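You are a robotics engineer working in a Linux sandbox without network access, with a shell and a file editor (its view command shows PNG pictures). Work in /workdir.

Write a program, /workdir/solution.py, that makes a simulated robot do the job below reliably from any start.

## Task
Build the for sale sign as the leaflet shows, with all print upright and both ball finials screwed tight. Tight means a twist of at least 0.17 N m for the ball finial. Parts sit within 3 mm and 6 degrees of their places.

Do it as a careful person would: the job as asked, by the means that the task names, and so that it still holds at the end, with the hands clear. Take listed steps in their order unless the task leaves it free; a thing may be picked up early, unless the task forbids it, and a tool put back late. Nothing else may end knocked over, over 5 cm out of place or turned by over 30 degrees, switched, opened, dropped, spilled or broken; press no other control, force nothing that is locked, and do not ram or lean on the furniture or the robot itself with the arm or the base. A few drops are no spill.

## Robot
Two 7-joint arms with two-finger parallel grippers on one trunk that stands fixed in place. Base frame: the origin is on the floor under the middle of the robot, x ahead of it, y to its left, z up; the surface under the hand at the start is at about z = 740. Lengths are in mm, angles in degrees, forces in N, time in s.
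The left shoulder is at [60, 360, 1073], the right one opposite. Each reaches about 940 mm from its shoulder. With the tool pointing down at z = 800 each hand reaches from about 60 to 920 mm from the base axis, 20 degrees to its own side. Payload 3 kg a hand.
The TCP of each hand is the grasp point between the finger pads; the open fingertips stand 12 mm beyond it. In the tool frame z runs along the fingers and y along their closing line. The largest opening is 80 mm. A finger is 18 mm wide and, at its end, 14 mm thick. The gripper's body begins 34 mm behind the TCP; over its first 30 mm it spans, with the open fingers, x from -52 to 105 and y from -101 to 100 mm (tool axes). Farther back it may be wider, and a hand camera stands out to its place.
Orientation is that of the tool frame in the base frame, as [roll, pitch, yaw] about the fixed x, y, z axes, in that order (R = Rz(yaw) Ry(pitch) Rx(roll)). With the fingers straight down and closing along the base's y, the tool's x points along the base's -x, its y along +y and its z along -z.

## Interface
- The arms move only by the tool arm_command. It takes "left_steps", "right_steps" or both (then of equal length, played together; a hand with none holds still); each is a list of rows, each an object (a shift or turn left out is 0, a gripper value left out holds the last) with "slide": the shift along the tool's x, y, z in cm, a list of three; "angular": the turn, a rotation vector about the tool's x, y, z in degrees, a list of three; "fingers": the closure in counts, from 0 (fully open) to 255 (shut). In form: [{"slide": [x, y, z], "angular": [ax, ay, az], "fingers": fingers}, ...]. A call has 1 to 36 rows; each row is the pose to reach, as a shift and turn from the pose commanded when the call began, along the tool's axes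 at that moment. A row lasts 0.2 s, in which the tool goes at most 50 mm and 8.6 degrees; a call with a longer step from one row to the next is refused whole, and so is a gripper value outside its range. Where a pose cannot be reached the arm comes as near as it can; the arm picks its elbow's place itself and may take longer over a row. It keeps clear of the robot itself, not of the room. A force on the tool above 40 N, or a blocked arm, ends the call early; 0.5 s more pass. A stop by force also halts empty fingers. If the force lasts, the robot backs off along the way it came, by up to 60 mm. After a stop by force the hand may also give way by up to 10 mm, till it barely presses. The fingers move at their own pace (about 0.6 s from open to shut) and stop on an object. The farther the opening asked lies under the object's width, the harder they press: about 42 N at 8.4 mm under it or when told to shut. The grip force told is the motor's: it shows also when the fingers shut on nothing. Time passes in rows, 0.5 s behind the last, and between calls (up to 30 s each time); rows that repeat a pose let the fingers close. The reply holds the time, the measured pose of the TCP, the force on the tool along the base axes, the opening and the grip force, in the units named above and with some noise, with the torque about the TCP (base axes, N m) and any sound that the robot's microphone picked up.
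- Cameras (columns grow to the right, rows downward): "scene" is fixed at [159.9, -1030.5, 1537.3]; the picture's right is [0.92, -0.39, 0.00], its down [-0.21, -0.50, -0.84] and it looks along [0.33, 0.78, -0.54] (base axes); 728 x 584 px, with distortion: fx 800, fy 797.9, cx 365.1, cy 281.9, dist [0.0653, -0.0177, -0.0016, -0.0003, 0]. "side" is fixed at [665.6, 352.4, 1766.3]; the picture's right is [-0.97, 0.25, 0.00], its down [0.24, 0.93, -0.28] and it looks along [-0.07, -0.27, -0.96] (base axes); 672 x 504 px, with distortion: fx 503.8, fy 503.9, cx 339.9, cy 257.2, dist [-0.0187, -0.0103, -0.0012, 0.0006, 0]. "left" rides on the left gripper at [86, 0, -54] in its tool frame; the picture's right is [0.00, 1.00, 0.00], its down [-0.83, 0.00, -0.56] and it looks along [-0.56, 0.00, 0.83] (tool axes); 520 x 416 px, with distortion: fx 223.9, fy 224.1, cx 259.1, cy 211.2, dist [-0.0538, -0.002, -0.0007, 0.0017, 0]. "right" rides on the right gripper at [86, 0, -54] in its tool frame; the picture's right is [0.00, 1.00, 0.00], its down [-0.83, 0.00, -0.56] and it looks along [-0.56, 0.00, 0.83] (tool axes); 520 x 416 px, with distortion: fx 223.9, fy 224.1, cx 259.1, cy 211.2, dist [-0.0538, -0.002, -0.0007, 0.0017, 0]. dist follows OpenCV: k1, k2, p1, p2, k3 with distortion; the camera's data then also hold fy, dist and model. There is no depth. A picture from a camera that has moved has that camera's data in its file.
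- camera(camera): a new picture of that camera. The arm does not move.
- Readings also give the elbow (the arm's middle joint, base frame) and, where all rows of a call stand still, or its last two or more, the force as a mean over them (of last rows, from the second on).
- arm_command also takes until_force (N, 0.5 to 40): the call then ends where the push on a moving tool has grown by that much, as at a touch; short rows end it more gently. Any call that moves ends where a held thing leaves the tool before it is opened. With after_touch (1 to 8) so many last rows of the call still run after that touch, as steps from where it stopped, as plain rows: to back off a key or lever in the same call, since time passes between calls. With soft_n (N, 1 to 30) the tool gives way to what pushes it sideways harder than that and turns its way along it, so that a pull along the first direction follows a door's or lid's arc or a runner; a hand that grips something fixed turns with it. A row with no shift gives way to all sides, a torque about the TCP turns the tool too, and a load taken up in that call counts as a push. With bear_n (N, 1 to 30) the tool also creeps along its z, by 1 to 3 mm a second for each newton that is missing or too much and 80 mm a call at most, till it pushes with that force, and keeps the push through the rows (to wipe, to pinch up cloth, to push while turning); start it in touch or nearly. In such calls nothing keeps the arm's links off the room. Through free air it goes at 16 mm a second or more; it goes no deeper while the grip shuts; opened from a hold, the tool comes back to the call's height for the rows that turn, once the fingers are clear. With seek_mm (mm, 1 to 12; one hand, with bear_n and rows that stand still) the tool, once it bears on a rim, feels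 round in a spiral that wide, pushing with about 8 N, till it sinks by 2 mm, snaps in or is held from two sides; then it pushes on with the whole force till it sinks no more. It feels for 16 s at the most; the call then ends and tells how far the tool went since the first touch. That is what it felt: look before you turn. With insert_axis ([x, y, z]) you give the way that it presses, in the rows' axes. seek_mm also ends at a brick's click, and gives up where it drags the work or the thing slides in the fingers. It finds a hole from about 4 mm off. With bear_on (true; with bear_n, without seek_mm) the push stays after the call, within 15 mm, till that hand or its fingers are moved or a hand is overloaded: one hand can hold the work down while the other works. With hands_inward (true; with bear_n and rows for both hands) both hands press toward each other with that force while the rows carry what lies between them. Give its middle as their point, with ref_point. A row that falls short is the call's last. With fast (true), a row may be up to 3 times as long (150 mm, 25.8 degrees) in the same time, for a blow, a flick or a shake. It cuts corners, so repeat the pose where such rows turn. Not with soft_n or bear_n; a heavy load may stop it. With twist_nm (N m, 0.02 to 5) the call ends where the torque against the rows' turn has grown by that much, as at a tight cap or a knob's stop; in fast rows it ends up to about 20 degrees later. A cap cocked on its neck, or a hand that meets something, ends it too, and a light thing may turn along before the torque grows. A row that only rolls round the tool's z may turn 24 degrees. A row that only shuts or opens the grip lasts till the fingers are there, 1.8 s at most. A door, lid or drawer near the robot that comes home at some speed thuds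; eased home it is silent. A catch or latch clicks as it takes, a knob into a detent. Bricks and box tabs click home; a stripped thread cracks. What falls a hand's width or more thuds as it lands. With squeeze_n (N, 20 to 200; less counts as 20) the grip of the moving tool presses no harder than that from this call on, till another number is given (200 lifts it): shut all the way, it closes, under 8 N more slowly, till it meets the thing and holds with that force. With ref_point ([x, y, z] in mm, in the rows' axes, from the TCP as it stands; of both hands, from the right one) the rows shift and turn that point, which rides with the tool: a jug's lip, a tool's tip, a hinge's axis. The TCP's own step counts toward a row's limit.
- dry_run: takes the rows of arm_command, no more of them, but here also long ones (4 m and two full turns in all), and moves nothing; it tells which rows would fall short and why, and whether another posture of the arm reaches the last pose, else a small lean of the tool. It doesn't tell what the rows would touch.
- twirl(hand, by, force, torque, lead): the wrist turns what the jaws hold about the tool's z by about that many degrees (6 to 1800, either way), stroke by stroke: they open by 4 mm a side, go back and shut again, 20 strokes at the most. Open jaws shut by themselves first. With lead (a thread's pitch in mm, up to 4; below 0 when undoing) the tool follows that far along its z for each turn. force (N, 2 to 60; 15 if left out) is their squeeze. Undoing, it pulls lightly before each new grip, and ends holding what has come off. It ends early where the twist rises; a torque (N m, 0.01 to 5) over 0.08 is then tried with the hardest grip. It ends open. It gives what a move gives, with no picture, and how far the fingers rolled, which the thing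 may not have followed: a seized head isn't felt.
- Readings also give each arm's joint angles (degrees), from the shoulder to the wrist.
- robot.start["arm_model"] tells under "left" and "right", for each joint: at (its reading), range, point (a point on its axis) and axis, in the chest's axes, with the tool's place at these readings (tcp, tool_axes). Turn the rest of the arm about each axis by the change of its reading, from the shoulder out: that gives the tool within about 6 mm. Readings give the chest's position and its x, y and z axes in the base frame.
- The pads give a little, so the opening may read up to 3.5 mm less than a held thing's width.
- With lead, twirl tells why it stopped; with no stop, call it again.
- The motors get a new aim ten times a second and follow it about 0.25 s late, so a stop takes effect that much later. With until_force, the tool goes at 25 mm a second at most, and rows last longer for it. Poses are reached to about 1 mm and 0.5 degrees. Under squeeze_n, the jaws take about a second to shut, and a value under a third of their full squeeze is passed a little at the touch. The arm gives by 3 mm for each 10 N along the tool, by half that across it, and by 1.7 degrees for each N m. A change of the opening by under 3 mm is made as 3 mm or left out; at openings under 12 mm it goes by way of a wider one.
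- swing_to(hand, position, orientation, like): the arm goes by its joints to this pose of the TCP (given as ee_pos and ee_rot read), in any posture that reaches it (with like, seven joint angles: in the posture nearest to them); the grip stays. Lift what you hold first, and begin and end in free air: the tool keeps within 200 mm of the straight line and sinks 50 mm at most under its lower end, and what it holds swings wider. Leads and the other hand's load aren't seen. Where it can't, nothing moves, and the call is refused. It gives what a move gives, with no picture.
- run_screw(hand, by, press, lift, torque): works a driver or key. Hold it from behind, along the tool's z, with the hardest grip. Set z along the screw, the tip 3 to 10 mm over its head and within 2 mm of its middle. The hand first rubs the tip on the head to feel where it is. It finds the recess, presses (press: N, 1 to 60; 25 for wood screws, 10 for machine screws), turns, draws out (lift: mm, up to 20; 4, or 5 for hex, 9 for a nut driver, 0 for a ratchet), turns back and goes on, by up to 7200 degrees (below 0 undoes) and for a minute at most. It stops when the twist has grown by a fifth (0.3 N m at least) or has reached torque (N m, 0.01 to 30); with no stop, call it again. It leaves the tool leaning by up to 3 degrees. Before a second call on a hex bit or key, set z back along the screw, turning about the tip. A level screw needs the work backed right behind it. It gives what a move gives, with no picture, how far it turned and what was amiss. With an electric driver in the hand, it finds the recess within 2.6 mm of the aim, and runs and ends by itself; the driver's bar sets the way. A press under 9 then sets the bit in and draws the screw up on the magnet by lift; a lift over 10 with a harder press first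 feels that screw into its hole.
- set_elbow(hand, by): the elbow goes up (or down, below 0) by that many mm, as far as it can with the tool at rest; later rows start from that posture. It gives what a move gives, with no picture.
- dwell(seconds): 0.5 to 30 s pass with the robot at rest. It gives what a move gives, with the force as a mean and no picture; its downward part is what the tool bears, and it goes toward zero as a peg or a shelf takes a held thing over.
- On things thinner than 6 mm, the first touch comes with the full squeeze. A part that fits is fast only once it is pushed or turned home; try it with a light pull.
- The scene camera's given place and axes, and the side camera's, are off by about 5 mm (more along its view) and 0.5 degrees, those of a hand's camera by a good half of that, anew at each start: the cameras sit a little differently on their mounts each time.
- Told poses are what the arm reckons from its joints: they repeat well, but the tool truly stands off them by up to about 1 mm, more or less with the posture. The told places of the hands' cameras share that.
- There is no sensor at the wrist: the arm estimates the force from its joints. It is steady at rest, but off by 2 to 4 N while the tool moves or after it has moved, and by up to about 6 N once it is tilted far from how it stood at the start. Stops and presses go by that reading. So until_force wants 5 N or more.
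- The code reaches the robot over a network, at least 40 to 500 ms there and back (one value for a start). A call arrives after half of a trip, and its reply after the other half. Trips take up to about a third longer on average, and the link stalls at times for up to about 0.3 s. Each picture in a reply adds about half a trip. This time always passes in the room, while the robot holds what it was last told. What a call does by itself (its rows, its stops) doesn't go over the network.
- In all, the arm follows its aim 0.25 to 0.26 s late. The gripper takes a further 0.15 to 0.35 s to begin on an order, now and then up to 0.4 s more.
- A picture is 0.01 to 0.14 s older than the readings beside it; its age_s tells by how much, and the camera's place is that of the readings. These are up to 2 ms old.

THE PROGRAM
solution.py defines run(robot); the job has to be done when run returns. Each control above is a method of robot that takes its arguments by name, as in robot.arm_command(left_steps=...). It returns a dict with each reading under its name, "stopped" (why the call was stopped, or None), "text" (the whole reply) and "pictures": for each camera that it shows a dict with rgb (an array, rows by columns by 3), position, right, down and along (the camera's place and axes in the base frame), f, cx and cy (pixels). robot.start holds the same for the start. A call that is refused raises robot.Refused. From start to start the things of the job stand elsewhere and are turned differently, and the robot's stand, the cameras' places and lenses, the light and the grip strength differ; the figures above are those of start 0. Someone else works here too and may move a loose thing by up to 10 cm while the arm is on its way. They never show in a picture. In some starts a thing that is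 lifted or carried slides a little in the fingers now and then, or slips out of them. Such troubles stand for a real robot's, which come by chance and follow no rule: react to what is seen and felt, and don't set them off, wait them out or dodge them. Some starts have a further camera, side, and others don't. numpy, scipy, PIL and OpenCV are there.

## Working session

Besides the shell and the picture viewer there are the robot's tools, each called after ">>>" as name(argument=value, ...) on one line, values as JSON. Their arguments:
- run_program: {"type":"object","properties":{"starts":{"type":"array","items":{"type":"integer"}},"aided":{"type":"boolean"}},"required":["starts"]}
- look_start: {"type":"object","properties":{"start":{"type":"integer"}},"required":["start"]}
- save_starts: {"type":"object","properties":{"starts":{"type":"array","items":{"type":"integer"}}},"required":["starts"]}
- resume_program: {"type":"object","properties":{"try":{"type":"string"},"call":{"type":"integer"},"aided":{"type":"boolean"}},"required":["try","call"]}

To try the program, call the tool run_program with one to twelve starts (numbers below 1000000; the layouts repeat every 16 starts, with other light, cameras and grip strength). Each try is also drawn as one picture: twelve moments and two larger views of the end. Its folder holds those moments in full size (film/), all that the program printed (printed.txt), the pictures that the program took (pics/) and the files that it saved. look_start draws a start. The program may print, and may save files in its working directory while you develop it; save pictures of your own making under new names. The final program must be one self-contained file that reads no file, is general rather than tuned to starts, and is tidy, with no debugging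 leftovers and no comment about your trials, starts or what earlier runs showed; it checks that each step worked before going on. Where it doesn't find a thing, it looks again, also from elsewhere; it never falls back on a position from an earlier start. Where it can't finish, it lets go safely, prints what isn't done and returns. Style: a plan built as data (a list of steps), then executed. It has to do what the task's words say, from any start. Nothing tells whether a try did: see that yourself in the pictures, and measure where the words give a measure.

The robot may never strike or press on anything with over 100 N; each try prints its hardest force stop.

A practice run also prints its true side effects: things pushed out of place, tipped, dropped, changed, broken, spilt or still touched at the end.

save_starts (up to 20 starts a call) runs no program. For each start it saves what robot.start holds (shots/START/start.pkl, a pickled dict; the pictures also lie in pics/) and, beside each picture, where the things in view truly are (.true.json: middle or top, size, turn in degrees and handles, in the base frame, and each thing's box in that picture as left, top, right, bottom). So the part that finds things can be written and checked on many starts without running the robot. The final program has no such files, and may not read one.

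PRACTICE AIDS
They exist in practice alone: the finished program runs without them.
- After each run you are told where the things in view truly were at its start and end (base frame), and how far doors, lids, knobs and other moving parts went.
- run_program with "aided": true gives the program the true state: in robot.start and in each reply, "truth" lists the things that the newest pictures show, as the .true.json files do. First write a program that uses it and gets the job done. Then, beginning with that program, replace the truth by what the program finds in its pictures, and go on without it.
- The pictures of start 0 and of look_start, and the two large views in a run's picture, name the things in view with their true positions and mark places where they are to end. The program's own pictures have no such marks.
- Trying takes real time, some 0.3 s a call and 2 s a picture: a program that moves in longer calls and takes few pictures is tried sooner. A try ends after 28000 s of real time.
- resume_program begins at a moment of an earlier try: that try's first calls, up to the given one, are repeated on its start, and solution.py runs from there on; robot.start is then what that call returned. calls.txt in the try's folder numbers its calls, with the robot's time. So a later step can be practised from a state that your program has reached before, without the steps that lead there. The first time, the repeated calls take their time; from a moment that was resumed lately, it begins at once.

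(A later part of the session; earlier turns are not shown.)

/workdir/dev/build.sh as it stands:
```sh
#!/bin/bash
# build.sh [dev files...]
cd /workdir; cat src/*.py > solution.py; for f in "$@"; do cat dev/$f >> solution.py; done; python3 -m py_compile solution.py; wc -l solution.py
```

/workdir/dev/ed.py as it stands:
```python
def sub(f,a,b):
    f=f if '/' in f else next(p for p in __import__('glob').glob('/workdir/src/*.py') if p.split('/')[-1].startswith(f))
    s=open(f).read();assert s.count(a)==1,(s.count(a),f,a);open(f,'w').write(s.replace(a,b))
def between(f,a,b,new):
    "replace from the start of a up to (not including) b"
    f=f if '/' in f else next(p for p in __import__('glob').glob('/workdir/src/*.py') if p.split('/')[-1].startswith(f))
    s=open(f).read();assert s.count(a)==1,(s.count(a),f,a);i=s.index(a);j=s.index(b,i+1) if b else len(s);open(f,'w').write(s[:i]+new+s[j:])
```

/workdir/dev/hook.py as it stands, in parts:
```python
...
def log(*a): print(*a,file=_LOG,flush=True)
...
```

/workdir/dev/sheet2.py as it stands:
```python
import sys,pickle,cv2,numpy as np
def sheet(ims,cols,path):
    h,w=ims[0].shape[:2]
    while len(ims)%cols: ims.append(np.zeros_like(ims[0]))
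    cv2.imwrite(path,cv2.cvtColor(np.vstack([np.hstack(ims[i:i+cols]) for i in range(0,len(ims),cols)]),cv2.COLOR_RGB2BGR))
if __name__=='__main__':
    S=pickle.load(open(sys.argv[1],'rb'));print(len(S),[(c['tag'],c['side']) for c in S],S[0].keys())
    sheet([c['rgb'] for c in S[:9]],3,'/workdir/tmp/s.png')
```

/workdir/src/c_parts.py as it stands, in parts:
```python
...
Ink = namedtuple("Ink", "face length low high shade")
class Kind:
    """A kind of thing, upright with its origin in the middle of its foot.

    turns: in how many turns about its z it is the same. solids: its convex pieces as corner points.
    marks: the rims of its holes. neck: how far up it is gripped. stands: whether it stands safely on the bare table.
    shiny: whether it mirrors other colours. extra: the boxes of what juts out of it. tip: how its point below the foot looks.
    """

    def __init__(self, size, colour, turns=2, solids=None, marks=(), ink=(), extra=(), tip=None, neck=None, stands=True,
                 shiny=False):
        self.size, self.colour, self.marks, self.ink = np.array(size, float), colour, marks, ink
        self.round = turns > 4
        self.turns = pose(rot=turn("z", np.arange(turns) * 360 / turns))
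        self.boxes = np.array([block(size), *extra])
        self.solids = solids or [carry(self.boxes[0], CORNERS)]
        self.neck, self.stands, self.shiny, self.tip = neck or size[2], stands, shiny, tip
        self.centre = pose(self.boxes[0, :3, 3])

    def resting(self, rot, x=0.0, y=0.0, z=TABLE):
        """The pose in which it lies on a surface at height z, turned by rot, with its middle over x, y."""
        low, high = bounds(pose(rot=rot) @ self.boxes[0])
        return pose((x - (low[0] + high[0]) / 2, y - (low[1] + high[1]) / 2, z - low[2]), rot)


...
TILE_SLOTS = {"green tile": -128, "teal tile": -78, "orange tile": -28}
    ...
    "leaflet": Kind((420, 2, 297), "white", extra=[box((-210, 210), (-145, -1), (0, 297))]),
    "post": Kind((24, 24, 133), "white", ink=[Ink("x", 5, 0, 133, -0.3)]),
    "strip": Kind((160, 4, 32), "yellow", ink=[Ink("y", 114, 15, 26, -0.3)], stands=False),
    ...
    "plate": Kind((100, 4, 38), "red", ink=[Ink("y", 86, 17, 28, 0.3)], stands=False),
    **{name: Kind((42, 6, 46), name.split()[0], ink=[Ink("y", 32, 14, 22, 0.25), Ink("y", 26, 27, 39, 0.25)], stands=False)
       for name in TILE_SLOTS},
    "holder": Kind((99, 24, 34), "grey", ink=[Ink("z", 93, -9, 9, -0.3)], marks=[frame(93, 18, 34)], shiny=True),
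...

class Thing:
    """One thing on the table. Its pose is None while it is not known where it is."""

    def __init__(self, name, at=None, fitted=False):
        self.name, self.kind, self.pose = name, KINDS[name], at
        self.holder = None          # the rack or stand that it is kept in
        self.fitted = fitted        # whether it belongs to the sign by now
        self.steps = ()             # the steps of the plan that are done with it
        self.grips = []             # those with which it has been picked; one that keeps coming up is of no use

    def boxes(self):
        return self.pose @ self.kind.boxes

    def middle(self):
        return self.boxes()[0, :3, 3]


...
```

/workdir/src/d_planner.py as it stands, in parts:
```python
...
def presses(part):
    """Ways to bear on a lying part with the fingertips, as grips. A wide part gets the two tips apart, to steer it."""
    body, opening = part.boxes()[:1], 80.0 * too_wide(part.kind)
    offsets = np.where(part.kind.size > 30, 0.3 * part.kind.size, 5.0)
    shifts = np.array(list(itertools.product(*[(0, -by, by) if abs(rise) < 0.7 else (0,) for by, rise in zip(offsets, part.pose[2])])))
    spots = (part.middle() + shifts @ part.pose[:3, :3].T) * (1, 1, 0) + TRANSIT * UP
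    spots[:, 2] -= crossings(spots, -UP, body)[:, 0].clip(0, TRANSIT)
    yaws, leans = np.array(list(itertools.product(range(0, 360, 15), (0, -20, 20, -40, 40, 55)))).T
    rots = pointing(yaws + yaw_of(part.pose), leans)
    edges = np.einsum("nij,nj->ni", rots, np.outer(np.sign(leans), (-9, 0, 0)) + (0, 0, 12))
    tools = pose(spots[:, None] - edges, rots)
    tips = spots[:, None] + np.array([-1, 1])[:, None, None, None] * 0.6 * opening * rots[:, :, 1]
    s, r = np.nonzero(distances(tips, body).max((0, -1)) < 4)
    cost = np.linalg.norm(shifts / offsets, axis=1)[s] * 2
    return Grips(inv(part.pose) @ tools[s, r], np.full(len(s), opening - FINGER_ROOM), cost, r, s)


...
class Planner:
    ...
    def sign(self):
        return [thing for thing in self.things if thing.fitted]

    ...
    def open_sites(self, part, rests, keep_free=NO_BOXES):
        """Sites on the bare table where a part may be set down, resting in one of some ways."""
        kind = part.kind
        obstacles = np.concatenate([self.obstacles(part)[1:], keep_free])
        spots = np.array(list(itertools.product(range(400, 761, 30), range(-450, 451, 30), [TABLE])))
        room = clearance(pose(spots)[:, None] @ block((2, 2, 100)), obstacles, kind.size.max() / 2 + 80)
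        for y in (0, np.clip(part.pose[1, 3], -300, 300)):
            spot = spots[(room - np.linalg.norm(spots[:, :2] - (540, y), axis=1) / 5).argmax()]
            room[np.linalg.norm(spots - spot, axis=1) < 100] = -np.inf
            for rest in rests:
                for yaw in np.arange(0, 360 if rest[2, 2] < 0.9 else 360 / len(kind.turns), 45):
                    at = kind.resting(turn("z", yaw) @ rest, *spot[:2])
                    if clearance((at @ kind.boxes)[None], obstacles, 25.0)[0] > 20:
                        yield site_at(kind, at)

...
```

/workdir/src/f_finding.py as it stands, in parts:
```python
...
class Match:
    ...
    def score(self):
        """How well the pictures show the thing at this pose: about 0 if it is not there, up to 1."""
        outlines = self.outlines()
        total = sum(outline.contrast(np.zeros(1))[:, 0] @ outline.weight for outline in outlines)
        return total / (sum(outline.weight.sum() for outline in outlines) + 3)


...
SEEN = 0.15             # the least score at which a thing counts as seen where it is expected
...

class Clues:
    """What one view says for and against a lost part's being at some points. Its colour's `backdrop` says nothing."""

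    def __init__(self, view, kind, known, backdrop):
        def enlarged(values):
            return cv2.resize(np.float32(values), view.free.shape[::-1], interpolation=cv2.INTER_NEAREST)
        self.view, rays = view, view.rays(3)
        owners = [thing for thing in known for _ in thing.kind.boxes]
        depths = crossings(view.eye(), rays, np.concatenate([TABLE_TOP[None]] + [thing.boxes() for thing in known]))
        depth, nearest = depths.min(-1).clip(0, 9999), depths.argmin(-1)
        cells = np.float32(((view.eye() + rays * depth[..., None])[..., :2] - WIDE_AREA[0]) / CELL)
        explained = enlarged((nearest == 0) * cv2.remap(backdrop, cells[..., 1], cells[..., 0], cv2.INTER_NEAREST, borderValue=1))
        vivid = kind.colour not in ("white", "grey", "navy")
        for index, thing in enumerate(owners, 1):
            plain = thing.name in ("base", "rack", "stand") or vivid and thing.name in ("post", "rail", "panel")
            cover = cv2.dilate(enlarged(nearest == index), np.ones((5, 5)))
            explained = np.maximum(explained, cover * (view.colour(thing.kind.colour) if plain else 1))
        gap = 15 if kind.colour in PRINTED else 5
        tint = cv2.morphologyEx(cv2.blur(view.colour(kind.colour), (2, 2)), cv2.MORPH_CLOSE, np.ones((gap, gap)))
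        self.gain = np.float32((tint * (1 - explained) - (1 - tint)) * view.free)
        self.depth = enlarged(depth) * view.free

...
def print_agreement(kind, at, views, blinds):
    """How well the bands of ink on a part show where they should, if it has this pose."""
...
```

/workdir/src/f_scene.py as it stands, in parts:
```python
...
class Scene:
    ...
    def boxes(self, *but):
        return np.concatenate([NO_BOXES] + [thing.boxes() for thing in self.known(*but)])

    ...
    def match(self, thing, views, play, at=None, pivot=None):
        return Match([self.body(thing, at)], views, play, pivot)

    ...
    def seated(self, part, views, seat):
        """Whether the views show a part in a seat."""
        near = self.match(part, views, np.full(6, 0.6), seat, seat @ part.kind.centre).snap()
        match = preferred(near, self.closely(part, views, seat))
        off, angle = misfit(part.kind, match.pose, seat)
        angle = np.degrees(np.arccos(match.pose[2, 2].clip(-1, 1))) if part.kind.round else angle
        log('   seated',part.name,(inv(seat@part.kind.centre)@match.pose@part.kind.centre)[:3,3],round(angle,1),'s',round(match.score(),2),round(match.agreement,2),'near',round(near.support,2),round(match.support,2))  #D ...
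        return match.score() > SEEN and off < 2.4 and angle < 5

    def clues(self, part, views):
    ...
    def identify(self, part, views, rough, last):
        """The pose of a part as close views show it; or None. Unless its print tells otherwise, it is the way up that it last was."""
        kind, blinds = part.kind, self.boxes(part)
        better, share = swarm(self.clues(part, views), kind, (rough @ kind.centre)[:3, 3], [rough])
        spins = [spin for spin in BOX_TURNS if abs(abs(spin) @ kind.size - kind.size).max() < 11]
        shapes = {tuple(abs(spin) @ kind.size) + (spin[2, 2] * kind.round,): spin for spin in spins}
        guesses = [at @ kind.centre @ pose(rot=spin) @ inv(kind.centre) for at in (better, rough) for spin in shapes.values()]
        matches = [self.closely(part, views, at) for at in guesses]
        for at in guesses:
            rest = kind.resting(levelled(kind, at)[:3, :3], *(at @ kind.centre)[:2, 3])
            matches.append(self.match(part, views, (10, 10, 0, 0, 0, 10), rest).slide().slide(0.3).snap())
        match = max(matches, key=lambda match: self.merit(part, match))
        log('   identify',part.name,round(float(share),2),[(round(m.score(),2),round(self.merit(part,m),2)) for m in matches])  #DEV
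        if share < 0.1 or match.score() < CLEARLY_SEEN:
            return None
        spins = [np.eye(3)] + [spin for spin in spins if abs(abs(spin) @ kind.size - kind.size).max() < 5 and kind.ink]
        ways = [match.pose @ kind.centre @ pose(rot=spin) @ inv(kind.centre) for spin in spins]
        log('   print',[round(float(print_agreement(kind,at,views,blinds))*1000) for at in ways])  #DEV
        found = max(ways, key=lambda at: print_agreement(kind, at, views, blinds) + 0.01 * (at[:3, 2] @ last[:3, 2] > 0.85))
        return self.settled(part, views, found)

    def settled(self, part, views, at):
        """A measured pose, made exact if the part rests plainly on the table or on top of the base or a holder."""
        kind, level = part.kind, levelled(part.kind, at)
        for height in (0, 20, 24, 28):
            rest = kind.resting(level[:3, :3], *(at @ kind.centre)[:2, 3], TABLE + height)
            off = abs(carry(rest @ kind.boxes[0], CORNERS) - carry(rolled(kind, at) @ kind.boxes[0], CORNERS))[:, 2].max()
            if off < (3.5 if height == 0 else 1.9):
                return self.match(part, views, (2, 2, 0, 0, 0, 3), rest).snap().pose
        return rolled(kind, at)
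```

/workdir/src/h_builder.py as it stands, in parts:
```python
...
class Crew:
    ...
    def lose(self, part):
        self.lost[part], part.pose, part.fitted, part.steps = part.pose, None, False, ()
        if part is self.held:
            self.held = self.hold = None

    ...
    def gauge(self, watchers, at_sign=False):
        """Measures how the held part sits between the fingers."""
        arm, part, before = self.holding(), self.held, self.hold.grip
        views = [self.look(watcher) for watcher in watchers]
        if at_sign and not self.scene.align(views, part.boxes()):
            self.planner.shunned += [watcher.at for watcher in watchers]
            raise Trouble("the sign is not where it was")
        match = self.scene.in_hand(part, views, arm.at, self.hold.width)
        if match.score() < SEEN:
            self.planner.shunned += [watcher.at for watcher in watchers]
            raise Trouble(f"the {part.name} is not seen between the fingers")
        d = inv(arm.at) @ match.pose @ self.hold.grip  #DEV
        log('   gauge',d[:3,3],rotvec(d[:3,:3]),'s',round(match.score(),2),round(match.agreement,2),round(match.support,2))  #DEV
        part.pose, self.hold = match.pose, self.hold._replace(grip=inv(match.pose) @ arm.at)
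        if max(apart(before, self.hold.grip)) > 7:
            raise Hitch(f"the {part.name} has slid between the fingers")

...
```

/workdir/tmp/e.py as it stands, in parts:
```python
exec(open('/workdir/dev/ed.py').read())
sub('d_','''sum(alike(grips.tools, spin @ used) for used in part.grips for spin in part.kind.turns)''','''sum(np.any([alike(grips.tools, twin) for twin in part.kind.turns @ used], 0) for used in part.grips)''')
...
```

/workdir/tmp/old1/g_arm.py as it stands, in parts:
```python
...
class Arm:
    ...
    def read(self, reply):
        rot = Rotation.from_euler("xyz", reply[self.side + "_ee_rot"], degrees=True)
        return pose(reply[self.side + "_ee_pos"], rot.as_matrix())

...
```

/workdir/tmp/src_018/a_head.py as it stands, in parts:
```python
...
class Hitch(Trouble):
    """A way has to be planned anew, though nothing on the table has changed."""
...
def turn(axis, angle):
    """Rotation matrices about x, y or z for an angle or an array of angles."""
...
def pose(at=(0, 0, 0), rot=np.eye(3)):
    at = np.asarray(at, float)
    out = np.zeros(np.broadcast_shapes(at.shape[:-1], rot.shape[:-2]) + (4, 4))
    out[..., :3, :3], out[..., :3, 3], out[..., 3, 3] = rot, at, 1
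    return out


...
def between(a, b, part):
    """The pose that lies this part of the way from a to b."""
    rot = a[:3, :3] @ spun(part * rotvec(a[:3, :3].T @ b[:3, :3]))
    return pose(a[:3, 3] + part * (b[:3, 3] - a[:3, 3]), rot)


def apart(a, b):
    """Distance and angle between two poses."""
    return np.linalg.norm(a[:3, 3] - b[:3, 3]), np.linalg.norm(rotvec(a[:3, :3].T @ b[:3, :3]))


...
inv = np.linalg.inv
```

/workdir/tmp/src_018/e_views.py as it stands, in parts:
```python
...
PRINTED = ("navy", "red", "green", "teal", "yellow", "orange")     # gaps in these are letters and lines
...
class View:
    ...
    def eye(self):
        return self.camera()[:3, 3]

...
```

```bash
cd /workdir; cat src/e_views.py; cat dev/tr.py; cat tmp/d5.py; cat tmp/d7.py
```

```text
# ---------------------------------------------------------------- pictures

PALM = box((-15, 13), (-104, 104), (-70, -34))
PAD_CORNER = (9.0, 48.75, -4.8)        # of an open finger, on the camera's side
TABLE_SPOTS = np.array(list(itertools.product(range(330, 900, 8), range(-560, 560, 8), [TABLE])))

# A colour is a range in each of four tones. These are logarithms, measured against the table top.
Colour = namedtuple("Colour", "red blue light cool", defaults=[(-9, 9)] * 4)
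COLOURS = {
    "foreign": Colour(red=(0.06, 9)),
    "wood": Colour(red=(0.05, 0.21), blue=(-0.3, -0.06), light=(-1.2, 9)),
    "black": Colour(red=(-0.28, -0.03), blue=(0.12, 0.4), light=(-9, -0.55)),
    "grey": Colour(red=(-0.22, 0.0), blue=(0.03, 0.38), light=(-1.2, 0.25), cool=(0.2, 9)),
    "white": Colour(red=(-0.22, 0.0), blue=(0.02, 0.38), light=(-0.5, 9), cool=(0.13, 9)),
    "navy": Colour(red=(-0.62, 0.02), blue=(0.36, 9), light=(-9, 0)),
    "red": Colour(red=(0.36, 9), blue=(-0.2, 0.3)),
    "green": Colour(red=(-9, -0.2), blue=(-0.4, 0.08)),
    "teal": Colour(red=(-9, -0.32), blue=(0.1, 0.5)),
    "yellow": Colour(red=(-0.05, 0.16), blue=(-9, -0.4)),
    "gold": Colour(red=(0.02, 0.26), blue=(-1.1, -0.33), light=(-1.4, 9)),
    "orange": Colour(red=(0.22, 0.55), blue=(-9, -0.22)),
}
PRINTED = ("navy", "red", "green", "teal", "yellow", "orange")     # gaps in these are letters and lines
SOFTNESS = Colour(0.05, 0.05, 0.2, 0.06)


def told_pose(picture):
    """The pose of the camera that a picture tells."""
    left, _, right = np.linalg.svd(np.array([picture[key] for key in ("right", "down", "along")]).T)
    return pose(picture["position"], left @ right)


class View:
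    """A picture that a hand took at the pose `tool`. `mounts` holds how each camera sits on its hand.

    The arms' own boxes, `blinds`, are left out. Colours are measured against the table top
    between the `known` things, or, where too little of it is seen, against `table_tone`.
    """

    def __init__(self, picture, side, tool, mounts, blinds, known=NO_BOXES, table_tone=None):
        self.side, self.tool, self.mounts, self.blinds, self.fix = side, tool, mounts, blinds, np.eye(4)
        self.focal = np.array([picture["f"], picture.get("fy", picture["f"])])
        self.centre = np.array([picture["cx"], picture["cy"]])
        self.lens = np.array(picture.get("dist", np.zeros(5)), float)
        self.rgb = cv2.GaussianBlur(picture["rgb"].astype(np.float32), (0, 0), 0.6)
        self.free = 1 - cv2.dilate(self.cover(blinds), np.ones((7, 7)))
        red, green, blue = np.moveaxis(np.log(self.rgb + 8), -1, 0)
        tones = np.dstack([red - green, blue - green, (red + green + blue) / 3, blue - red])
        spots = self.project(TABLE_SPOTS)
        spots = spots[self.sees(spots) & (self.sample(self.cover(known), spots) == 0)]
        self.table_tone = np.median(self.sample(tones, spots), 0) if len(spots) > 150 or table_tone is None else table_tone
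        self.tones = tones - self.table_tone
        self.light = np.ascontiguousarray(self.tones[..., 2])
        self.tones[..., 1] -= 0.2 * self.light.clip(0, 0.35)
        self.tones[..., 3] -= 0.25 * self.light.clip(-0.3, 0.35)
        self.maps = {}

    def camera(self):
        return self.fix @ self.tool @ self.mounts[self.side]

    def eye(self):
        return self.camera()[:3, 3]

    def rays(self, step):
        """The lines of sight of every step-th pixel."""
        rows, columns = np.mgrid[step // 2:self.rgb.shape[0]:step, step // 2:self.rgb.shape[1]:step]
        bent = (np.dstack([columns, rows]) - self.centre) / self.focal
        straight = cv2.undistortPoints(bent.reshape(-1, 1, 2), np.eye(3), self.lens).reshape(bent.shape)
        return unit(np.dstack([straight, np.ones(rows.shape)])) @ self.camera()[:3, :3].T

    def project(self, points):
        """Pixels of points, also well outside the picture."""
        local = (points - self.eye()) @ self.camera()[:3, :3]
        x, y = np.moveaxis(local[..., :2] / np.maximum(local[..., 2:], 1e-3), -1, 0)
        k1, k2, p1, p2, k3 = self.lens
        r2 = np.minimum(x * x + y * y, 3.0)
        gain = 1 + r2 * (k1 + r2 * (k2 + r2 * k3))
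        near = r2 < 3
        bent = np.stack([x * gain + near * (2 * p1 * x * y + p2 * (r2 + 2 * x * x)),
                         y * gain + near * (2 * p2 * x * y + p1 * (r2 + 2 * y * y))], -1)
        return np.clip(bent * self.focal + self.centre, -5000, 5000)

    def sample(self, image, pixels, smooth=cv2.INTER_LINEAR):
        """Values of an image at pixels; 0 outside of it."""
        rows = pixels.reshape(-1, 2).astype(np.float32)
        rows = np.pad(rows, ((0, -len(rows) % 512 or 512), (0, 0))).reshape(-1, 512, 2)
        values = cv2.remap(image, rows, None, smooth).reshape(-1, *image.shape[2:])
        return values[:pixels.size // 2].reshape(pixels.shape[:-1] + image.shape[2:])

    def sees(self, pixels):
        return self.sample(self.free, pixels, cv2.INTER_NEAREST) > 0

    def frames(self, pixels):
        return ((pixels > 4) & (pixels < np.array(self.rgb.shape[1::-1]) - 5)).all(-1)

    def colour(self, name):
        """How much each pixel is of a colour, from 0 to 1."""
        if name not in self.maps:
            low, high = np.array(COLOURS[name], np.float32).T
            inside = np.minimum(self.tones - low, high - self.tones) / np.float32(SOFTNESS)
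            tint = (inside.min(-1) / 2 + 0.5).clip(0, 1)
            self.maps[name] = cv2.morphologyEx(tint, cv2.MORPH_CLOSE, np.ones((5, 5))) if name in PRINTED else tint
        return self.maps[name]

    def cover(self, boxes):
        """The pixels that boxes take up."""
        mask = np.zeros(self.rgb.shape[:2], np.uint8)
        for one in boxes:
            corners = carry(one, CORNERS)
            points = corners[:, None] + np.linspace(0, 0.5, 5)[:, None, None, None] * (corners - corners[:, None])
            points = points[(points - self.eye()) @ self.camera()[:3, 2] > 5]
            if len(points):
                cv2.fillConvexPoly(mask, cv2.convexHull(self.project(points).round().astype(np.int32)), 1)
        return mask


def mount_error(views):
    """By how much a camera sits off its mount, told by where it sees the rims of the open fingers' black pads."""
    along = np.linspace(2.5, 13, 8)[:, None]
    rim = np.vstack([along * (0, 0, 1), along * (-1, 0, 0)]) + PAD_CORNER
    finger, pad = (np.vstack([rim + (0, off, 0), (rim + (0, off, 0)) * (1, -1, 1)]) for off in (0.7, -0.7))
    grid = np.array(list(itertools.product(np.linspace(-1, 1, 15), repeat=3))) * (7, 7, 12)
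    grid, best = grid @ views[0].mounts[views[0].side][:3, :3].T, np.zeros(3)
    for span in (1, 0.25, 0.06):
        shifts, score = best + span * grid, 0.0
        for view in views:
            light, dark = (view.sample(view.rgb.mean(-1), view.project(carry(view.tool, points - shifts[:, None])))
                           for points in (finger, pad))
            score += ((light - dark) / (light + dark + 20)).sum(1)
        best = shifts[score.argmax()]
    return best
# tr.py RUN name:n ... : traces from the tour views before call n
exec(open('/workdir/dev/rv.py').read())
def backs(run,M):
    A=pics(run,0,140);first=next(c for c in A if c['belief'][-1][1] is not None);S=scene_of(first,M)
    S.note_backdrops([view_of(c,S) for c in A if c['n']<first['n']]);return S.backdrops
if __name__=='__main__':
  run=sys.argv[1];M=calibrated(run)[0] if run<'017' else None;B=backs(run,M)
  for a in sys.argv[2:]:
    name,n=a.split(':');n=int(n);P=[c for c in pics(run,n-60,n) if tool_of(c)[2,3]>1075 and c['last'][c['side']+'_opening']>79][-12:];S=scene_of(P[-1],M);S.backdrops=B
    part=next((t for t in S.named(name) if t.pose is None),S.named(name)[0]);part.pose=None
    last=[p for c in pics(run,0,n) for t,(nm,p,*_) in zip(S.things,c['belief']) if t is part and p is not None][-1]
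    V=[view_of(c,S) for c in P];t0=time.time();VERB[0]=1;S.traces(part,V,last)
    print('    TRUE',{(tuple(t['centre']),t['tilt']) for c in P for t in true_of(c,name)},round(time.time()-t0),'s')
exec(open('/workdir/dev/tr.py').read().split("if __name__")[0])
run='049_start137';B=backs(run,None);n=351
P=[c for c in pics(run,n-60,n) if tool_of(c)[2,3]>1075 and c['last'][c['side']+'_opening']>79][-12:];S=scene_of(P[-1]);S.backdrops=B
part=S.named('panel')[0];print({(tuple(t['centre']),t['tilt'],t['yaw']) for c in P for t in true_of(c,'panel')})
V=[view_of(c,S) for c in P];C=S.clues(part,V);ims=[];spot=np.array([668,188,790.])
for v,c in sorted(zip(V,C),key=lambda p:np.linalg.norm(p[0].eye()-spot))[:6]:
    a=cut(draw(v,[],2),v,spot,2,340,270);g=cv2.resize(np.dstack([(c.gain*127+128).astype(np.uint8)]*3),None,fx=2,fy=2);ims+= [a,cut(g,v,spot,2,340,270)]
sheet(ims,4,'/workdir/tmp/s.png')
exec(open('/workdir/dev/rv.py').read())
import re
from collections import defaultdict
R=defaultdict(list)
for run in sys.argv[1:]:
    ns=[];last=0;first=False
    for l in open(f'/workdir/runs/{run}/log.txt'):
        m=re.match(r'  #(\d+)',l)
        if m: last=int(m[1])
        if l.startswith('MOVE'): first=2;mv=l[7:8]
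        if ' gauge ' in l and first: first-=1;ns.append((last,mv))
    N=[n for n,_ in ns];C={c['n']:c for c in stream(f'{rundir(run)}/pics.pkl') if c['n'] in N or c['n']+1 in N}
    for n,mv in ns[:90]:
        c=C[n];S=scene_of(c);part=S.held;kind=part.kind
        if not kind.ink: continue
        V=[view_of(C[k],S) for k in (n-1,n) if k in C]
        if mv=='s': S.align(V,part.boxes())
        at=S.in_hand(part,V,tool_of(c),c['last'][c['side']+'_opening']).pose
        spins=[s for s in BOX_TURNS if abs(abs(s)@kind.size-kind.size).max()<5 and (abs(s[0,0])<.5 if part.name=='post' else s[2,2]<.5)]
        a=print_agreement(kind,at,V,S.boxes(part));b=max(print_agreement(kind,at@kind.centre@pose(rot=s)@inv(kind.centre),V,S.boxes(part)) for s in spins)
        R[part.name+' '+mv].append(round((a-b)*1000))
for k in sorted(R): print(k,sorted(R[k]))
```

```bash
cd /workdir; cp -r src tmp/src_049; cat > tmp/e1.py <<'EOF'
exec(open('/workdir/dev/ed.py').read())
sub('d_p','np.outer(np.sign(leans), (-9, 0, 0)) + (0, 0, 12))','np.outer(np.sign(rots[:, 2, 0].round(3)), (-9, 0, 0)) + (0, 0, 12))')
sub('c_p','''    shiny: whether it mirrors other colours. extra: the boxes of what juts out of it. tip: how its point below the foot looks.
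    """

    def __init__(self, size, colour, turns=2, solids=None, marks=(), ink=(), extra=(), tip=None, neck=None, stands=True,
                 shiny=False):''','''    shiny: whether it mirrors other colours. extra: the boxes of what juts out of it. tip: how its point below the foot looks.
    mistakes: an axis and the angles about it by which it may be turned so that only its ink tells.
    """

    def __init__(self, size, colour, turns=2, solids=None, marks=(), ink=(), extra=(), tip=None, neck=None, stands=True,
                 shiny=False, mistakes=("y", [180])):''')
sub('c_p','''        self.centre = pose(self.boxes[0, :3, 3])
''','''        self.centre = pose(self.boxes[0, :3, 3])
        self.mistakes = self.centre @ pose(rot=turn(*mistakes)) @ inv(self.centre)
''')
sub('c_p','ink=[Ink("x", 5, 0, 133, -0.3)]),','ink=[Ink("x", 5, 0, 133, -0.3)], mistakes=("z", [90])),')
sub('c_p','''Ink("y", 26, 27, 39, 0.25)], stands=False)
       for name in TILE_SLOTS},''','''Ink("y", 26, 27, 39, 0.25)], stands=False,
                  mistakes=("y", [90, 180, 270])) for name in TILE_SLOTS},''')
sub('c_p','''class Thing:
''','''TRUSTED = 0.05


class Thing:
''')
sub('c_p','''one that keeps coming up is of no use
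''','''one that keeps coming up is of no use
        self.trust = TRUSTED        # how much speaks for its being the way round that its pose has it
''')
sub('f_s','''        return match.score() > SEEN and off < 2.4 and angle < 5
''','''        return match.score() > SEEN and off < 2.4 and angle < 5 and self.proofread(part, views, seat) is None

    def proofread(self, part, views, at):
        """Adds what the ink shows to the trust in a part's pose. Once that is used up, returns the likelier way round."""
        own, *merits = (print_agreement(part.kind, way, views, self.boxes(part)) for way in [at, *at @ part.kind.mistakes])
        part.trust = min(part.trust + own - max(merits), TRUSTED)
        log('   print',part.name,round(1000*(own-max(merits))),round(1000*part.trust))  #DEV
        return at @ part.kind.mistakes[np.argmax(merits)] if part.trust < 0 else None

    def righted(self, part, views, at):
        """A part's measured pose, turned round if its ink says so."""
        rival = self.proofread(part, views, at)
        part.trust = max(abs(part.trust), TRUSTED / 16)
        return at if rival is None else rival
''')
sub('f_s',"        kind, blinds = part.kind, self.boxes(part)\n        better, share","        kind = part.kind\n        better, share")
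between('f_s','''        spins = [np.eye(3)] + [spin for spin in spins if''','''    def settled''','''        spins = [np.eye(3)] + [spin for spin in spins if abs(abs(spin) @ kind.size - kind.size).max() < 5 and kind.ink]
        found = min(match.pose @ kind.centre @ pose(rot=spins) @ inv(kind.centre), key=lambda at: apart(at, last)[1])
        part.trust *= found[:3, 2] @ last[:3, 2] > 0.85
        return self.settled(part, views, self.righted(part, views, found))

''')
sub('h_','''part.pose, None, False, ()
''','''part.pose, None, False, ()
        part.trust = min(part.trust, TRUSTED / 5)
''')
sub('h_','''        part.pose, self.hold = match.pose, self.hold._replace(grip=inv(match.pose) @ arm.at)
        if max(apart(before, self.hold.grip)) > 7:
            raise Hitch(f"the {part.name} has slid between the fingers")''','''        part.pose = self.scene.righted(part, views, match.pose)
        self.hold = self.hold._replace(grip=inv(part.pose) @ arm.at)
        if max(apart(before, self.hold.grip)) > 7:
            raise Hitch(f"the {part.name} does not sit between the fingers as it was taken")''')
sub('f_f','''        self.gain = np.float32((tint * (1 - explained) - (1 - tint)) * view.free)
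''','''        if kind.ink and kind.colour in PRINTED:
            tint = np.maximum(tint, 0.8 * filled(tint * (1 - explained) * view.free > 0.5))
        self.gain = np.float32((tint * (1 - explained) - (1 - tint)) * view.free)
''')
sub('f_f','''class Clues:''','''def filled(mask):
    """A mask with each of its patches made convex."""
    mask = np.uint8(mask)
    for contour in cv2.findContours(mask, cv2.RETR_EXTERNAL, cv2.CHAIN_APPROX_SIMPLE)[0]:
        cv2.fillConvexPoly(mask, cv2.convexHull(contour), 1)
    return mask


class Clues:''')
EOF
python3 tmp/e1.py; sed -n 1,110p src/a_head.py; dev/build.sh hook.py; python3 dev/tr.py 049_start137 panel:351 | cut -c1-400
```

```text
"""Builds the for sale sign of the leaflet with two arms and their hand cameras.

Lengths are in mm and angles in degrees. A pose is a 4 x 4 matrix.
"""
import contextlib
import copy
import functools
import itertools
from collections import Counter, namedtuple

import cv2
import numpy as np
from scipy import ndimage
from scipy.spatial.transform import Rotation

UP = np.array([0.0, 0.0, 1.0])
TABLE = 740.0


class Trouble(Exception):
    """A step did not work out."""


class Hitch(Trouble):
    """A way has to be planned anew, though nothing on the table has changed."""


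class Lost(Exception):
    """The work cannot go on."""


# ---------------------------------------------------------------- poses

def turn(axis, angle):
    """Rotation matrices about x, y or z for an angle or an array of angles."""
    angle = np.radians(angle)
    k = "xyz".index(axis)
    i, j = (k + 1) % 3, (k + 2) % 3
    rot = np.zeros(np.shape(angle) + (3, 3))
    rot[..., k, k] = 1
    rot[..., i, i] = rot[..., j, j] = np.cos(angle)
    rot[..., j, i] = np.sin(angle)
    rot[..., i, j] = -np.sin(angle)
    return rot


def pose(at=(0, 0, 0), rot=np.eye(3)):
    at = np.asarray(at, float)
    out = np.zeros(np.broadcast_shapes(at.shape[:-1], rot.shape[:-2]) + (4, 4))
    out[..., :3, :3], out[..., :3, 3], out[..., 3, 3] = rot, at, 1
    return out


def flat(x, y, z, yaw=0.0):
    return pose((x, y, z), turn("z", yaw))


def moved(frame, shift):
    return pose(shift) @ frame


def carry(frame, points):
    return np.asarray(points, float) @ frame[:3, :3].T + frame[:3, 3]


def rotvec(rot):
    return Rotation.from_matrix(rot).as_rotvec(degrees=True)


def spun(vector):
    return Rotation.from_rotvec(vector, degrees=True).as_matrix()


def yaw_of(frame):
    return np.degrees(np.arctan2(frame[1, 0], frame[0, 0]))


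def wrapped(angle):
    return (angle + 180.0) % 360.0 - 180.0


def unit(vector):
    return vector / np.maximum(np.linalg.norm(vector, axis=-1, keepdims=True), 1e-9)


def between(a, b, part):
    """The pose that lies this part of the way from a to b."""
    rot = a[:3, :3] @ spun(part * rotvec(a[:3, :3].T @ b[:3, :3]))
    return pose(a[:3, 3] + part * (b[:3, 3] - a[:3, 3]), rot)


def apart(a, b):
    """Distance and angle between two poses."""
    return np.linalg.norm(a[:3, 3] - b[:3, 3]), np.linalg.norm(rotvec(a[:3, :3].T @ b[:3, :3]))


def alike(poses, other):
    """Which poses are much the same as another."""
    close = np.linalg.norm(poses[..., :3, 3] - other[:3, 3], axis=-1) < 9
    return close & ((poses[..., :3, :3] * other[:3, :3]).sum((-2, -1)) > 2.9)


def pointing(yaw, lean=0.0):
    """Tool pointing down, camera looking along yaw, the fingers leaning that way by lean."""
    return turn("z", yaw) @ turn("y", 180.0 - np.asarray(lean, float))


inv = np.linalg.inv


2844 solution.py
   traces panel [(array([673.4, 185.9, 794.4]), 0.23), (array([668.1, 183.5, 787.3]), 0.15), (array([667.8, 183.7, 787.2]), 0.15)]
    TRUE {((668.0, 188.0, 792.0), 7)} 9 s
```

```bash
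cd /workdir; python3 - <<'EOF'
exec(open('/workdir/dev/ed.py').read())
sub('f_s','''        spins = [np.eye(3)] + [spin for spin in spins if abs(abs(spin) @ kind.size - kind.size).max() < 5 and kind.ink]
''','''        spins = np.array([np.eye(3)] + [spin for spin in spins if abs(abs(spin) @ kind.size - kind.size).max() < 5 and kind.ink])
''')
EOF
dev/build.sh hook.py; ls dev; cat dev/rv.py; cat dev/hook.py | head -90; grep -c identify runs/04*/log.txt
```

```text
2844 solution.py
build.sh
c1.py
c2.py
c3.py
c4.py
c5.py
c6.py
dp.py
dr.py
ed.py
f1.py
f2.py
f3.py
f4.py
g1.py
geo.py
gf.sh
gp.py
gz.py
hook.py
idn.py
ih.py
inject.py
ld.py
lg.sh
lib0.py
lib1.py
lib2.py
m1.py
m2.py
m3.py
m4.py
m5.py
m6.py
meas.py
p1.py
p2.py
p3.py
r1.py
reach.py
rt.py
rv.py
sg.py
sheet.py
sheet2.py
sm.sh
snap.py
syn.py
t12.py
t15.py
t_corner.py
t_drag.py
t_pry.py
test11.py
tk.py
tk.sh
topview.py
tr.py
truth.py
v1.py
vd.py
x0.npy
x1.npy
exec(open('/workdir/dev/ld.py').read())
from sheet2 import sheet
def stream(p):
    f=open(p,'rb')
    while True:
        try: yield pickle.load(f)
        except Exception: return
def rundir(run): return glob.glob(f'/workdir/runs/{run}')[0]
def pics(run,a=0,b=10**9): return [c for c in stream(f'{rundir(run)}/pics.pkl') if a<=c['n']<=b]
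def tool_of(c):
    s=c['side'];return pose(c['last'][s+'_ee_pos'],Rotation.from_euler('xyz',c['last'][s+'_ee_rot'],degrees=True).as_matrix())
def blinds_of(c):
    if 'blinds' in c: return c['blinds']
    t=tool_of(c);return np.concatenate([(t@hand_boxes(c['last'][c['side']+'_opening']))[:6],[t@PALM]])
def view_of(c,S): return View(c,c['side'],tool_of(c),S.mounts,blinds_of(c),S.boxes(),c.get('tone'))
K0=pose((86.1,0,-53.65),turn('y',-34.21)@turn('z',90))
def calibrated(run,fresh=False):
    p=f'/workdir/tmp/cal_{run}.pkl'
    if fresh or not os.path.exists(p):
        P=[c for c in pics(run,0,70) if c['last'][c['side']+'_opening']>79][:18];S=Scene({'left':K0.copy(),'right':K0.copy()});V=[view_of(c,S) for c in P]
        S.survey(V,'base');ok=S.calibrate(V);pickle.dump((S.mounts,S.base.pose,ok),open(p,'wb'))
    return pickle.load(open(p,'rb'))
def scene_of(c,M=None):
    S=Scene(dict(M or c['mounts']));S.held=None
    for t,(name,p,fitted,held),st in zip(S.things,c['belief'],c['steps']):
        t.pose,t.fitted=p,fitted
        if name=='pen' and p is not None and not c.get('ver'): t.pose=p@pose((0,0,31))
        if st!=(): t.steps=(PLAN[st],)
        if held: S.held=t
        if held or fitted: t.holder=None
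    return S
def draw(v,things,k=1,col=(255,0,255)):
    im=cv2.resize(v.rgb.clip(0,255).astype(np.uint8),None,fx=k,fy=k,interpolation=cv2.INTER_CUBIC)
    for b in things:
        c=carry(b,CORNERS)
        for i in range(8):
            for j in (1,2,4):
                if i&j==0:
                    p=(v.project(c[i]+np.linspace(0,1,9)[:,None]*(c[i|j]-c[i]))+.5)*k-.5
                    if abs(p).max()<1500*k: cv2.polylines(im,[(p*16).astype(np.int32)],False,col,1,cv2.LINE_AA,4)
    return im
def dots(v,outs,k=2,crop=None):
    im=draw(v,[],k)
    for o in outs:
        if o.view is v:
            for p,c in zip(o.pixels,o.contrast(np.zeros(1))[:,0]): cv2.circle(im,tuple(((p+.5)*k-.5).round().astype(int).tolist()),1,(0,255,0) if c>.3 else (255,0,0) if c<-.1 else (255,255,0),-1)
    return im if crop is None else cut(im,v,crop,k)
def cut(im,v,centre,k,w=520,h=416):
    p=(v.project(np.array(centre,float))*k).astype(int);x=int(np.clip(p[0]-w//2,0,im.shape[1]-w));y=int(np.clip(p[1]-h//2,0,im.shape[0]-h));return im[y:y+h,x:x+w].copy()
def show(run,ns,path='/workdir/tmp/s.png',cols=3,boxes=True):
    ims=[]
    for c in stream(f'{rundir(run)}/pics.pkl'):
        if c['n'] in ns:
            S=scene_of(c);im=draw(view_of(c,S),S.boxes()) if boxes else c['rgb'].copy();cv2.putText(im,f'#{c["n"]}',(4,14),0,.5,(255,255,255));ims.append(im)
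    sheet(ims,cols,path)
def mid_of(part,at): return (at@part.kind.centre@pose((0,0,-15.5*(part.name=='pen'))))[:3,3]
def true_of(c,name):
    return [t for t in c['truth'] or [] if NAMES.get(t['name'])==name]


# ================= dev hook
import pickle as _pk, time as _tm
np.set_printoptions(suppress=True,linewidth=220,precision=1)
_LOG=open('log.txt','w')
def log(*a): print(*a,file=_LOG,flush=True)
NAMES={'sign base':'base','phone strip':'strip','for sale panel':'panel','open house plate':'plate','green feature tile':'green tile','teal feature tile':'teal tile','orange feature tile':'orange tile','grooved post':'post','top rail':'rail','card holder':'holder','business card pack':'pack','desk pen':'pen','ball finial':'finial','slotted panel holder':'rack','post holder':'stand'}
_SAID={}
def compare(b,arm,blinds):
    s=b.robot;out=[]
    s.pic.update(ver=2,belief=[(t.name,t.pose,t.fitted,t is b.held) for t in b.scene.things],mounts=dict(b.scene.mounts),grip=b.hold and b.hold.grip,blinds=blinds,tone=b.tones[arm.side],tools={k:a.at for k,a in b.arms.items()},steps=[t.steps and PLAN.index(t.steps[0]) for t in b.scene.things]);_pk.dump(s.pic,s.f);s.f.flush()
    for t in s.truth or []:
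        mine=[m for m in b.scene.named(NAMES.get(t['name'])) if m.pose is not None]
        if not mine: continue
        c=np.array(t['centre']);m=min(mine,key=lambda m:np.linalg.norm(m.middle()-c));d=c-m.middle()+15.5*m.pose[:3,2]*(m.name=='pen')
        if m.name=='base': d[2]=0
        dt=t['tilt']-np.degrees(np.arccos(m.pose[2,2].clip(-1,1)))
        dy=0 if m.kind.round else (t['yaw']-yaw_of(m.pose)+90)%180-90
        if m is b.held: out.append(f'HELD {m.name} tool{d@arm.at[:3,:3]} dz {d[2]:.1f} dtilt {dt:.0f} dyaw {dy:.1f}')
        elif np.linalg.norm(np.r_[d,dt/2,dy/2]-_SAID.get(id(m),0))>2.3:
            _SAID[id(m)]=np.r_[d,dt/2,dy/2];out.append(f'TRUE {m.name} {d} dtilt {dt:.0f} dyaw {dy:.0f}')
    log(f'  #{s.n} camera {arm.side}',*out)
class Spy:
    def __init__(s,robot): s.r=robot;s.start=robot.start;s.Refused=robot.Refused;s.n=0;s.last=robot.start;s.f=open('pics.pkl','wb')
    def __getattr__(s,name):
        def call(**kw):
            try: r=getattr(s.r,name)(**kw)
            except s.Refused as e: log('  REFUSED',name,str(e)[:300]);raise
            s.n+=1
            if name=='camera':
                c=dict(r['pictures'][kw['camera']]);c.update(side=kw['camera'],n=s.n,truth=r.get('truth'),last={k:v for k,v in s.last.items() if k.startswith(('left_','right_','time'))})
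                s.truth=r.get('truth');s.pic=c;return r
            if name=='dry_run': return r
            s.last=r
            skip=('left_','right_','chest','time','left joints','right joints','stops so far','truth')
            txt=' | '.join(l[:200] for l in r['text'].split('\n') if l and not l.startswith(skip)).replace("the force on the tool changed by as much as was asked; the commanded pose now lies on the row's line, as far along as the tool got",'TOUCH')
            for side in [kw['hand']] if 'hand' in kw else [k[:-6] for k in kw if k.endswith('_steps')] or ['left','right']:
                opt={k:v for k,v in kw.items() if k not in('hand','position','orientation','like','insert_axis') and not k.endswith('_steps')}
                st=kw.get(side+'_steps',[])
                if st and 'fingers' in st[-1]: opt['f']=round(80-st[-1]['fingers']/255*80)
                log(f'  #{s.n} {r["time"]:.0f}s {name[:5]} {side[0]} n{len(st)}',r[side+'_ee_pos'],'F',r[side+'_wrist_force'],'o',r[side+'_opening'],f'g{r[side+"_gripper_force"]:.0f}'*(r[side+'_gripper_force']>3),opt or '',txt)
            return r
        return call
runs/040_start0/log.txt:0
runs/041_start0/log.txt:0
runs/042_start0/log.txt:0
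runs/043_start0/log.txt:0
runs/044_start0/log.txt:0
runs/045_start0/log.txt:0
runs/046_start0/log.txt:0
runs/047_start101/log.txt:5
runs/047_start102/log.txt:11
runs/047_start103/log.txt:6
runs/047_start104/log.txt:25
runs/047_start105/log.txt:4
runs/047_start107/log.txt:7
runs/048_start106/log.txt:12
runs/048_start108/log.txt:5
runs/048_start109/log.txt:2
runs/048_start110/log.txt:2
runs/048_start114/log.txt:3
runs/048_start118/log.txt:1
runs/048_start123/log.txt:1
runs/049_start128/log.txt:10
runs/049_start129/log.txt:5
runs/049_start131/log.txt:6
runs/049_start133/log.txt:13
runs/049_start136/log.txt:13
runs/049_start137/log.txt:2
runs/049_start143/log.txt:11
```

```bash
cd /workdir; cat dev/idn.py; grep -B1 -A1 -h "identify" runs/049_start133/log.txt | cut -c1-170 | head -24
```

```text
# idn.py RUN... : replays identify against the truth (env P part)
exec(open('/workdir/dev/tr.py').read().split("if __name__")[0])
import re
for run in sys.argv[1:]:
    L=open(rundir(run)+'/log.txt').read().split('\n');n=0;jobs=[];tr=None
    for l in L:
        m=re.match(r'  #(\d+)',l)
        if m: n=int(m[1])
        if l.startswith('   traces'): tr=n
        if l.startswith(('TAKE','MOVE','FETCH')): tr=None
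        if l.startswith('   identify'):
            name=re.match(r'   identify ([a-z ]+) ',l)[1]
            if os.environ.get('P',name)==name: jobs.append((n,name,tr))
    if not jobs: continue
    B=backs(run,None);cache={}
    for n,name,tr in jobs:
        A=pics(run,(tr or n)-60,n);close=[]
        for c in A[::-1]:
            if close and (close[-1]['n']-c['n']>12 or tr and c['n']<=tr or any(b[3] for b in c['belief']) and not tr) or len(close)>=3: break
            close.append(c)
        close=close[::-1];S=scene_of(close[-1]);S.backdrops=B;V=[view_of(c,S) for c in close]
        aim=np.linalg.lstsq(np.vstack([np.eye(3)-np.outer(d,d) for d in [v.camera()[:3,:3]@(0,0,1) for v in V]]),np.concatenate([(np.eye(3)-np.outer(d,d))@v.eye() for v in V for d in [v.camera()[:3,2]]]),rcond=None)[0]
        T=[t for c in close for t in true_of(c,name)]
        if tr:
            part=next((t for t in S.named(name) if t.pose is None),S.named(name)[0])
            last=[p@pose((0,0,31*(name=='pen' and not c.get('ver')))) for c in pics(run,0,tr) for t,(nm,p,*_) in zip(S.things,c['belief']) if t is part and p is not None][-1]
            part.pose=None
            if (tr,name) not in cache:
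                P=[c for c in A if c['n']<=tr and tool_of(c)[2,3]>1075 and c['last'][c['side']+'_opening']>79][-12:]
                cache[tr,name]=S.traces(part,[view_of(c,S) for c in P],last)
            R=cache[tr,name]
            if not R: print(run[4:],n,name,'no traces');continue
            rough=min(R,key=lambda at:np.linalg.norm(mid_of(part,at)[:2]-aim[:2]));rank=[r is rough for r in R].index(True)
        else:
            part=min((t for t in S.named(name) if t.pose is not None),key=lambda t:np.linalg.norm(t.middle()-aim));rough=part.pose;rank='-'
        t0=time.time();VERB[0]=int(os.environ.get('V',0));at=S.identify(part,V,rough,last if tr else rough);VERB[0]=0
        t=min(T,key=lambda t:np.linalg.norm(t['centre']-mid_of(part,rough)),default=None)
        print(run[4:],n,name,'views',len(V),'rank',rank,'rough',mid_of(part,rough),'true',t and (t['centre'],t['tilt'],t['yaw']),'->',None if at is None else (mid_of(part,at)-(t['centre'] if t else 0),round(np.degrees(np.arccos(at[2,2].clip(-1,1)))),round(yaw_of(at))),f'{time.time()-t0:.0f}s',flush=True)
   seated post [-0.4  1.4  5.6] 21.9 s 0.75 0.99 near 0.25 0.72
   identify post 0.51 [(np.float64(0.86), np.float64(0.84)), (np.float64(0.47), np.float64(0.39)), (np.float64(0.71), np.float64(0.7)), (np.float64(0.57), np.float64(0.53
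   print [6, 6, 6, 6, 6, -3, -3, -3, -3]
--
  #301 camera right
   identify strip 0.99 [(np.float64(0.94), np.float64(0.82)), (np.float64(0.94), np.float64(0.82)), (np.float64(0.95), np.float64(0.83)), (np.float64(0.95), np.float64(0.
   print [-16, 16, 16, -16, -16]
--
   seated rail [ -5.5  -1.1 -12.1] 7.2 s 0.24 0.6 near 0.12 0.19
   identify rail -0.33 [(np.float64(0.08), np.float64(0.06)), (np.float64(0.24), np.float64(0.13)), (np.float64(0.05), np.float64(0.05)), (0.0, np.float64(0.0))]
  #460 1013s arm_c r n3 [672.8, -132.7, 1104.5] F [0.0, 0.4, -1.9] o 79.7   
--
  #471 camera right
   identify rail 0.98 [(np.float64(0.8), np.float64(0.66)), (np.float64(0.87), np.float64(0.75)), (np.float64(0.85), np.float64(0.63)), (np.float64(0.85), np.float64(0.62
   print [0, -11, -11, 0, 0]
--
  #539 camera left
   identify rail 0.97 [(np.float64(0.89), np.float64(0.76)), (np.float64(0.77), np.float64(0.64)), (np.float64(0.76), np.float64(0.7)), (np.float64(0.76), np.float64(0.7)
   print [0, -9, -9, 0, 0]
--
  #558 camera left
   identify rail 0.98 [(np.float64(0.88), np.float64(0.53)), (np.float64(0.84), np.float64(0.71)), (np.float64(0.9), np.float64(0.77)), (np.float64(0.9), np.float64(0.77)
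   print [0, -12, -12, 0, 0]
--
```

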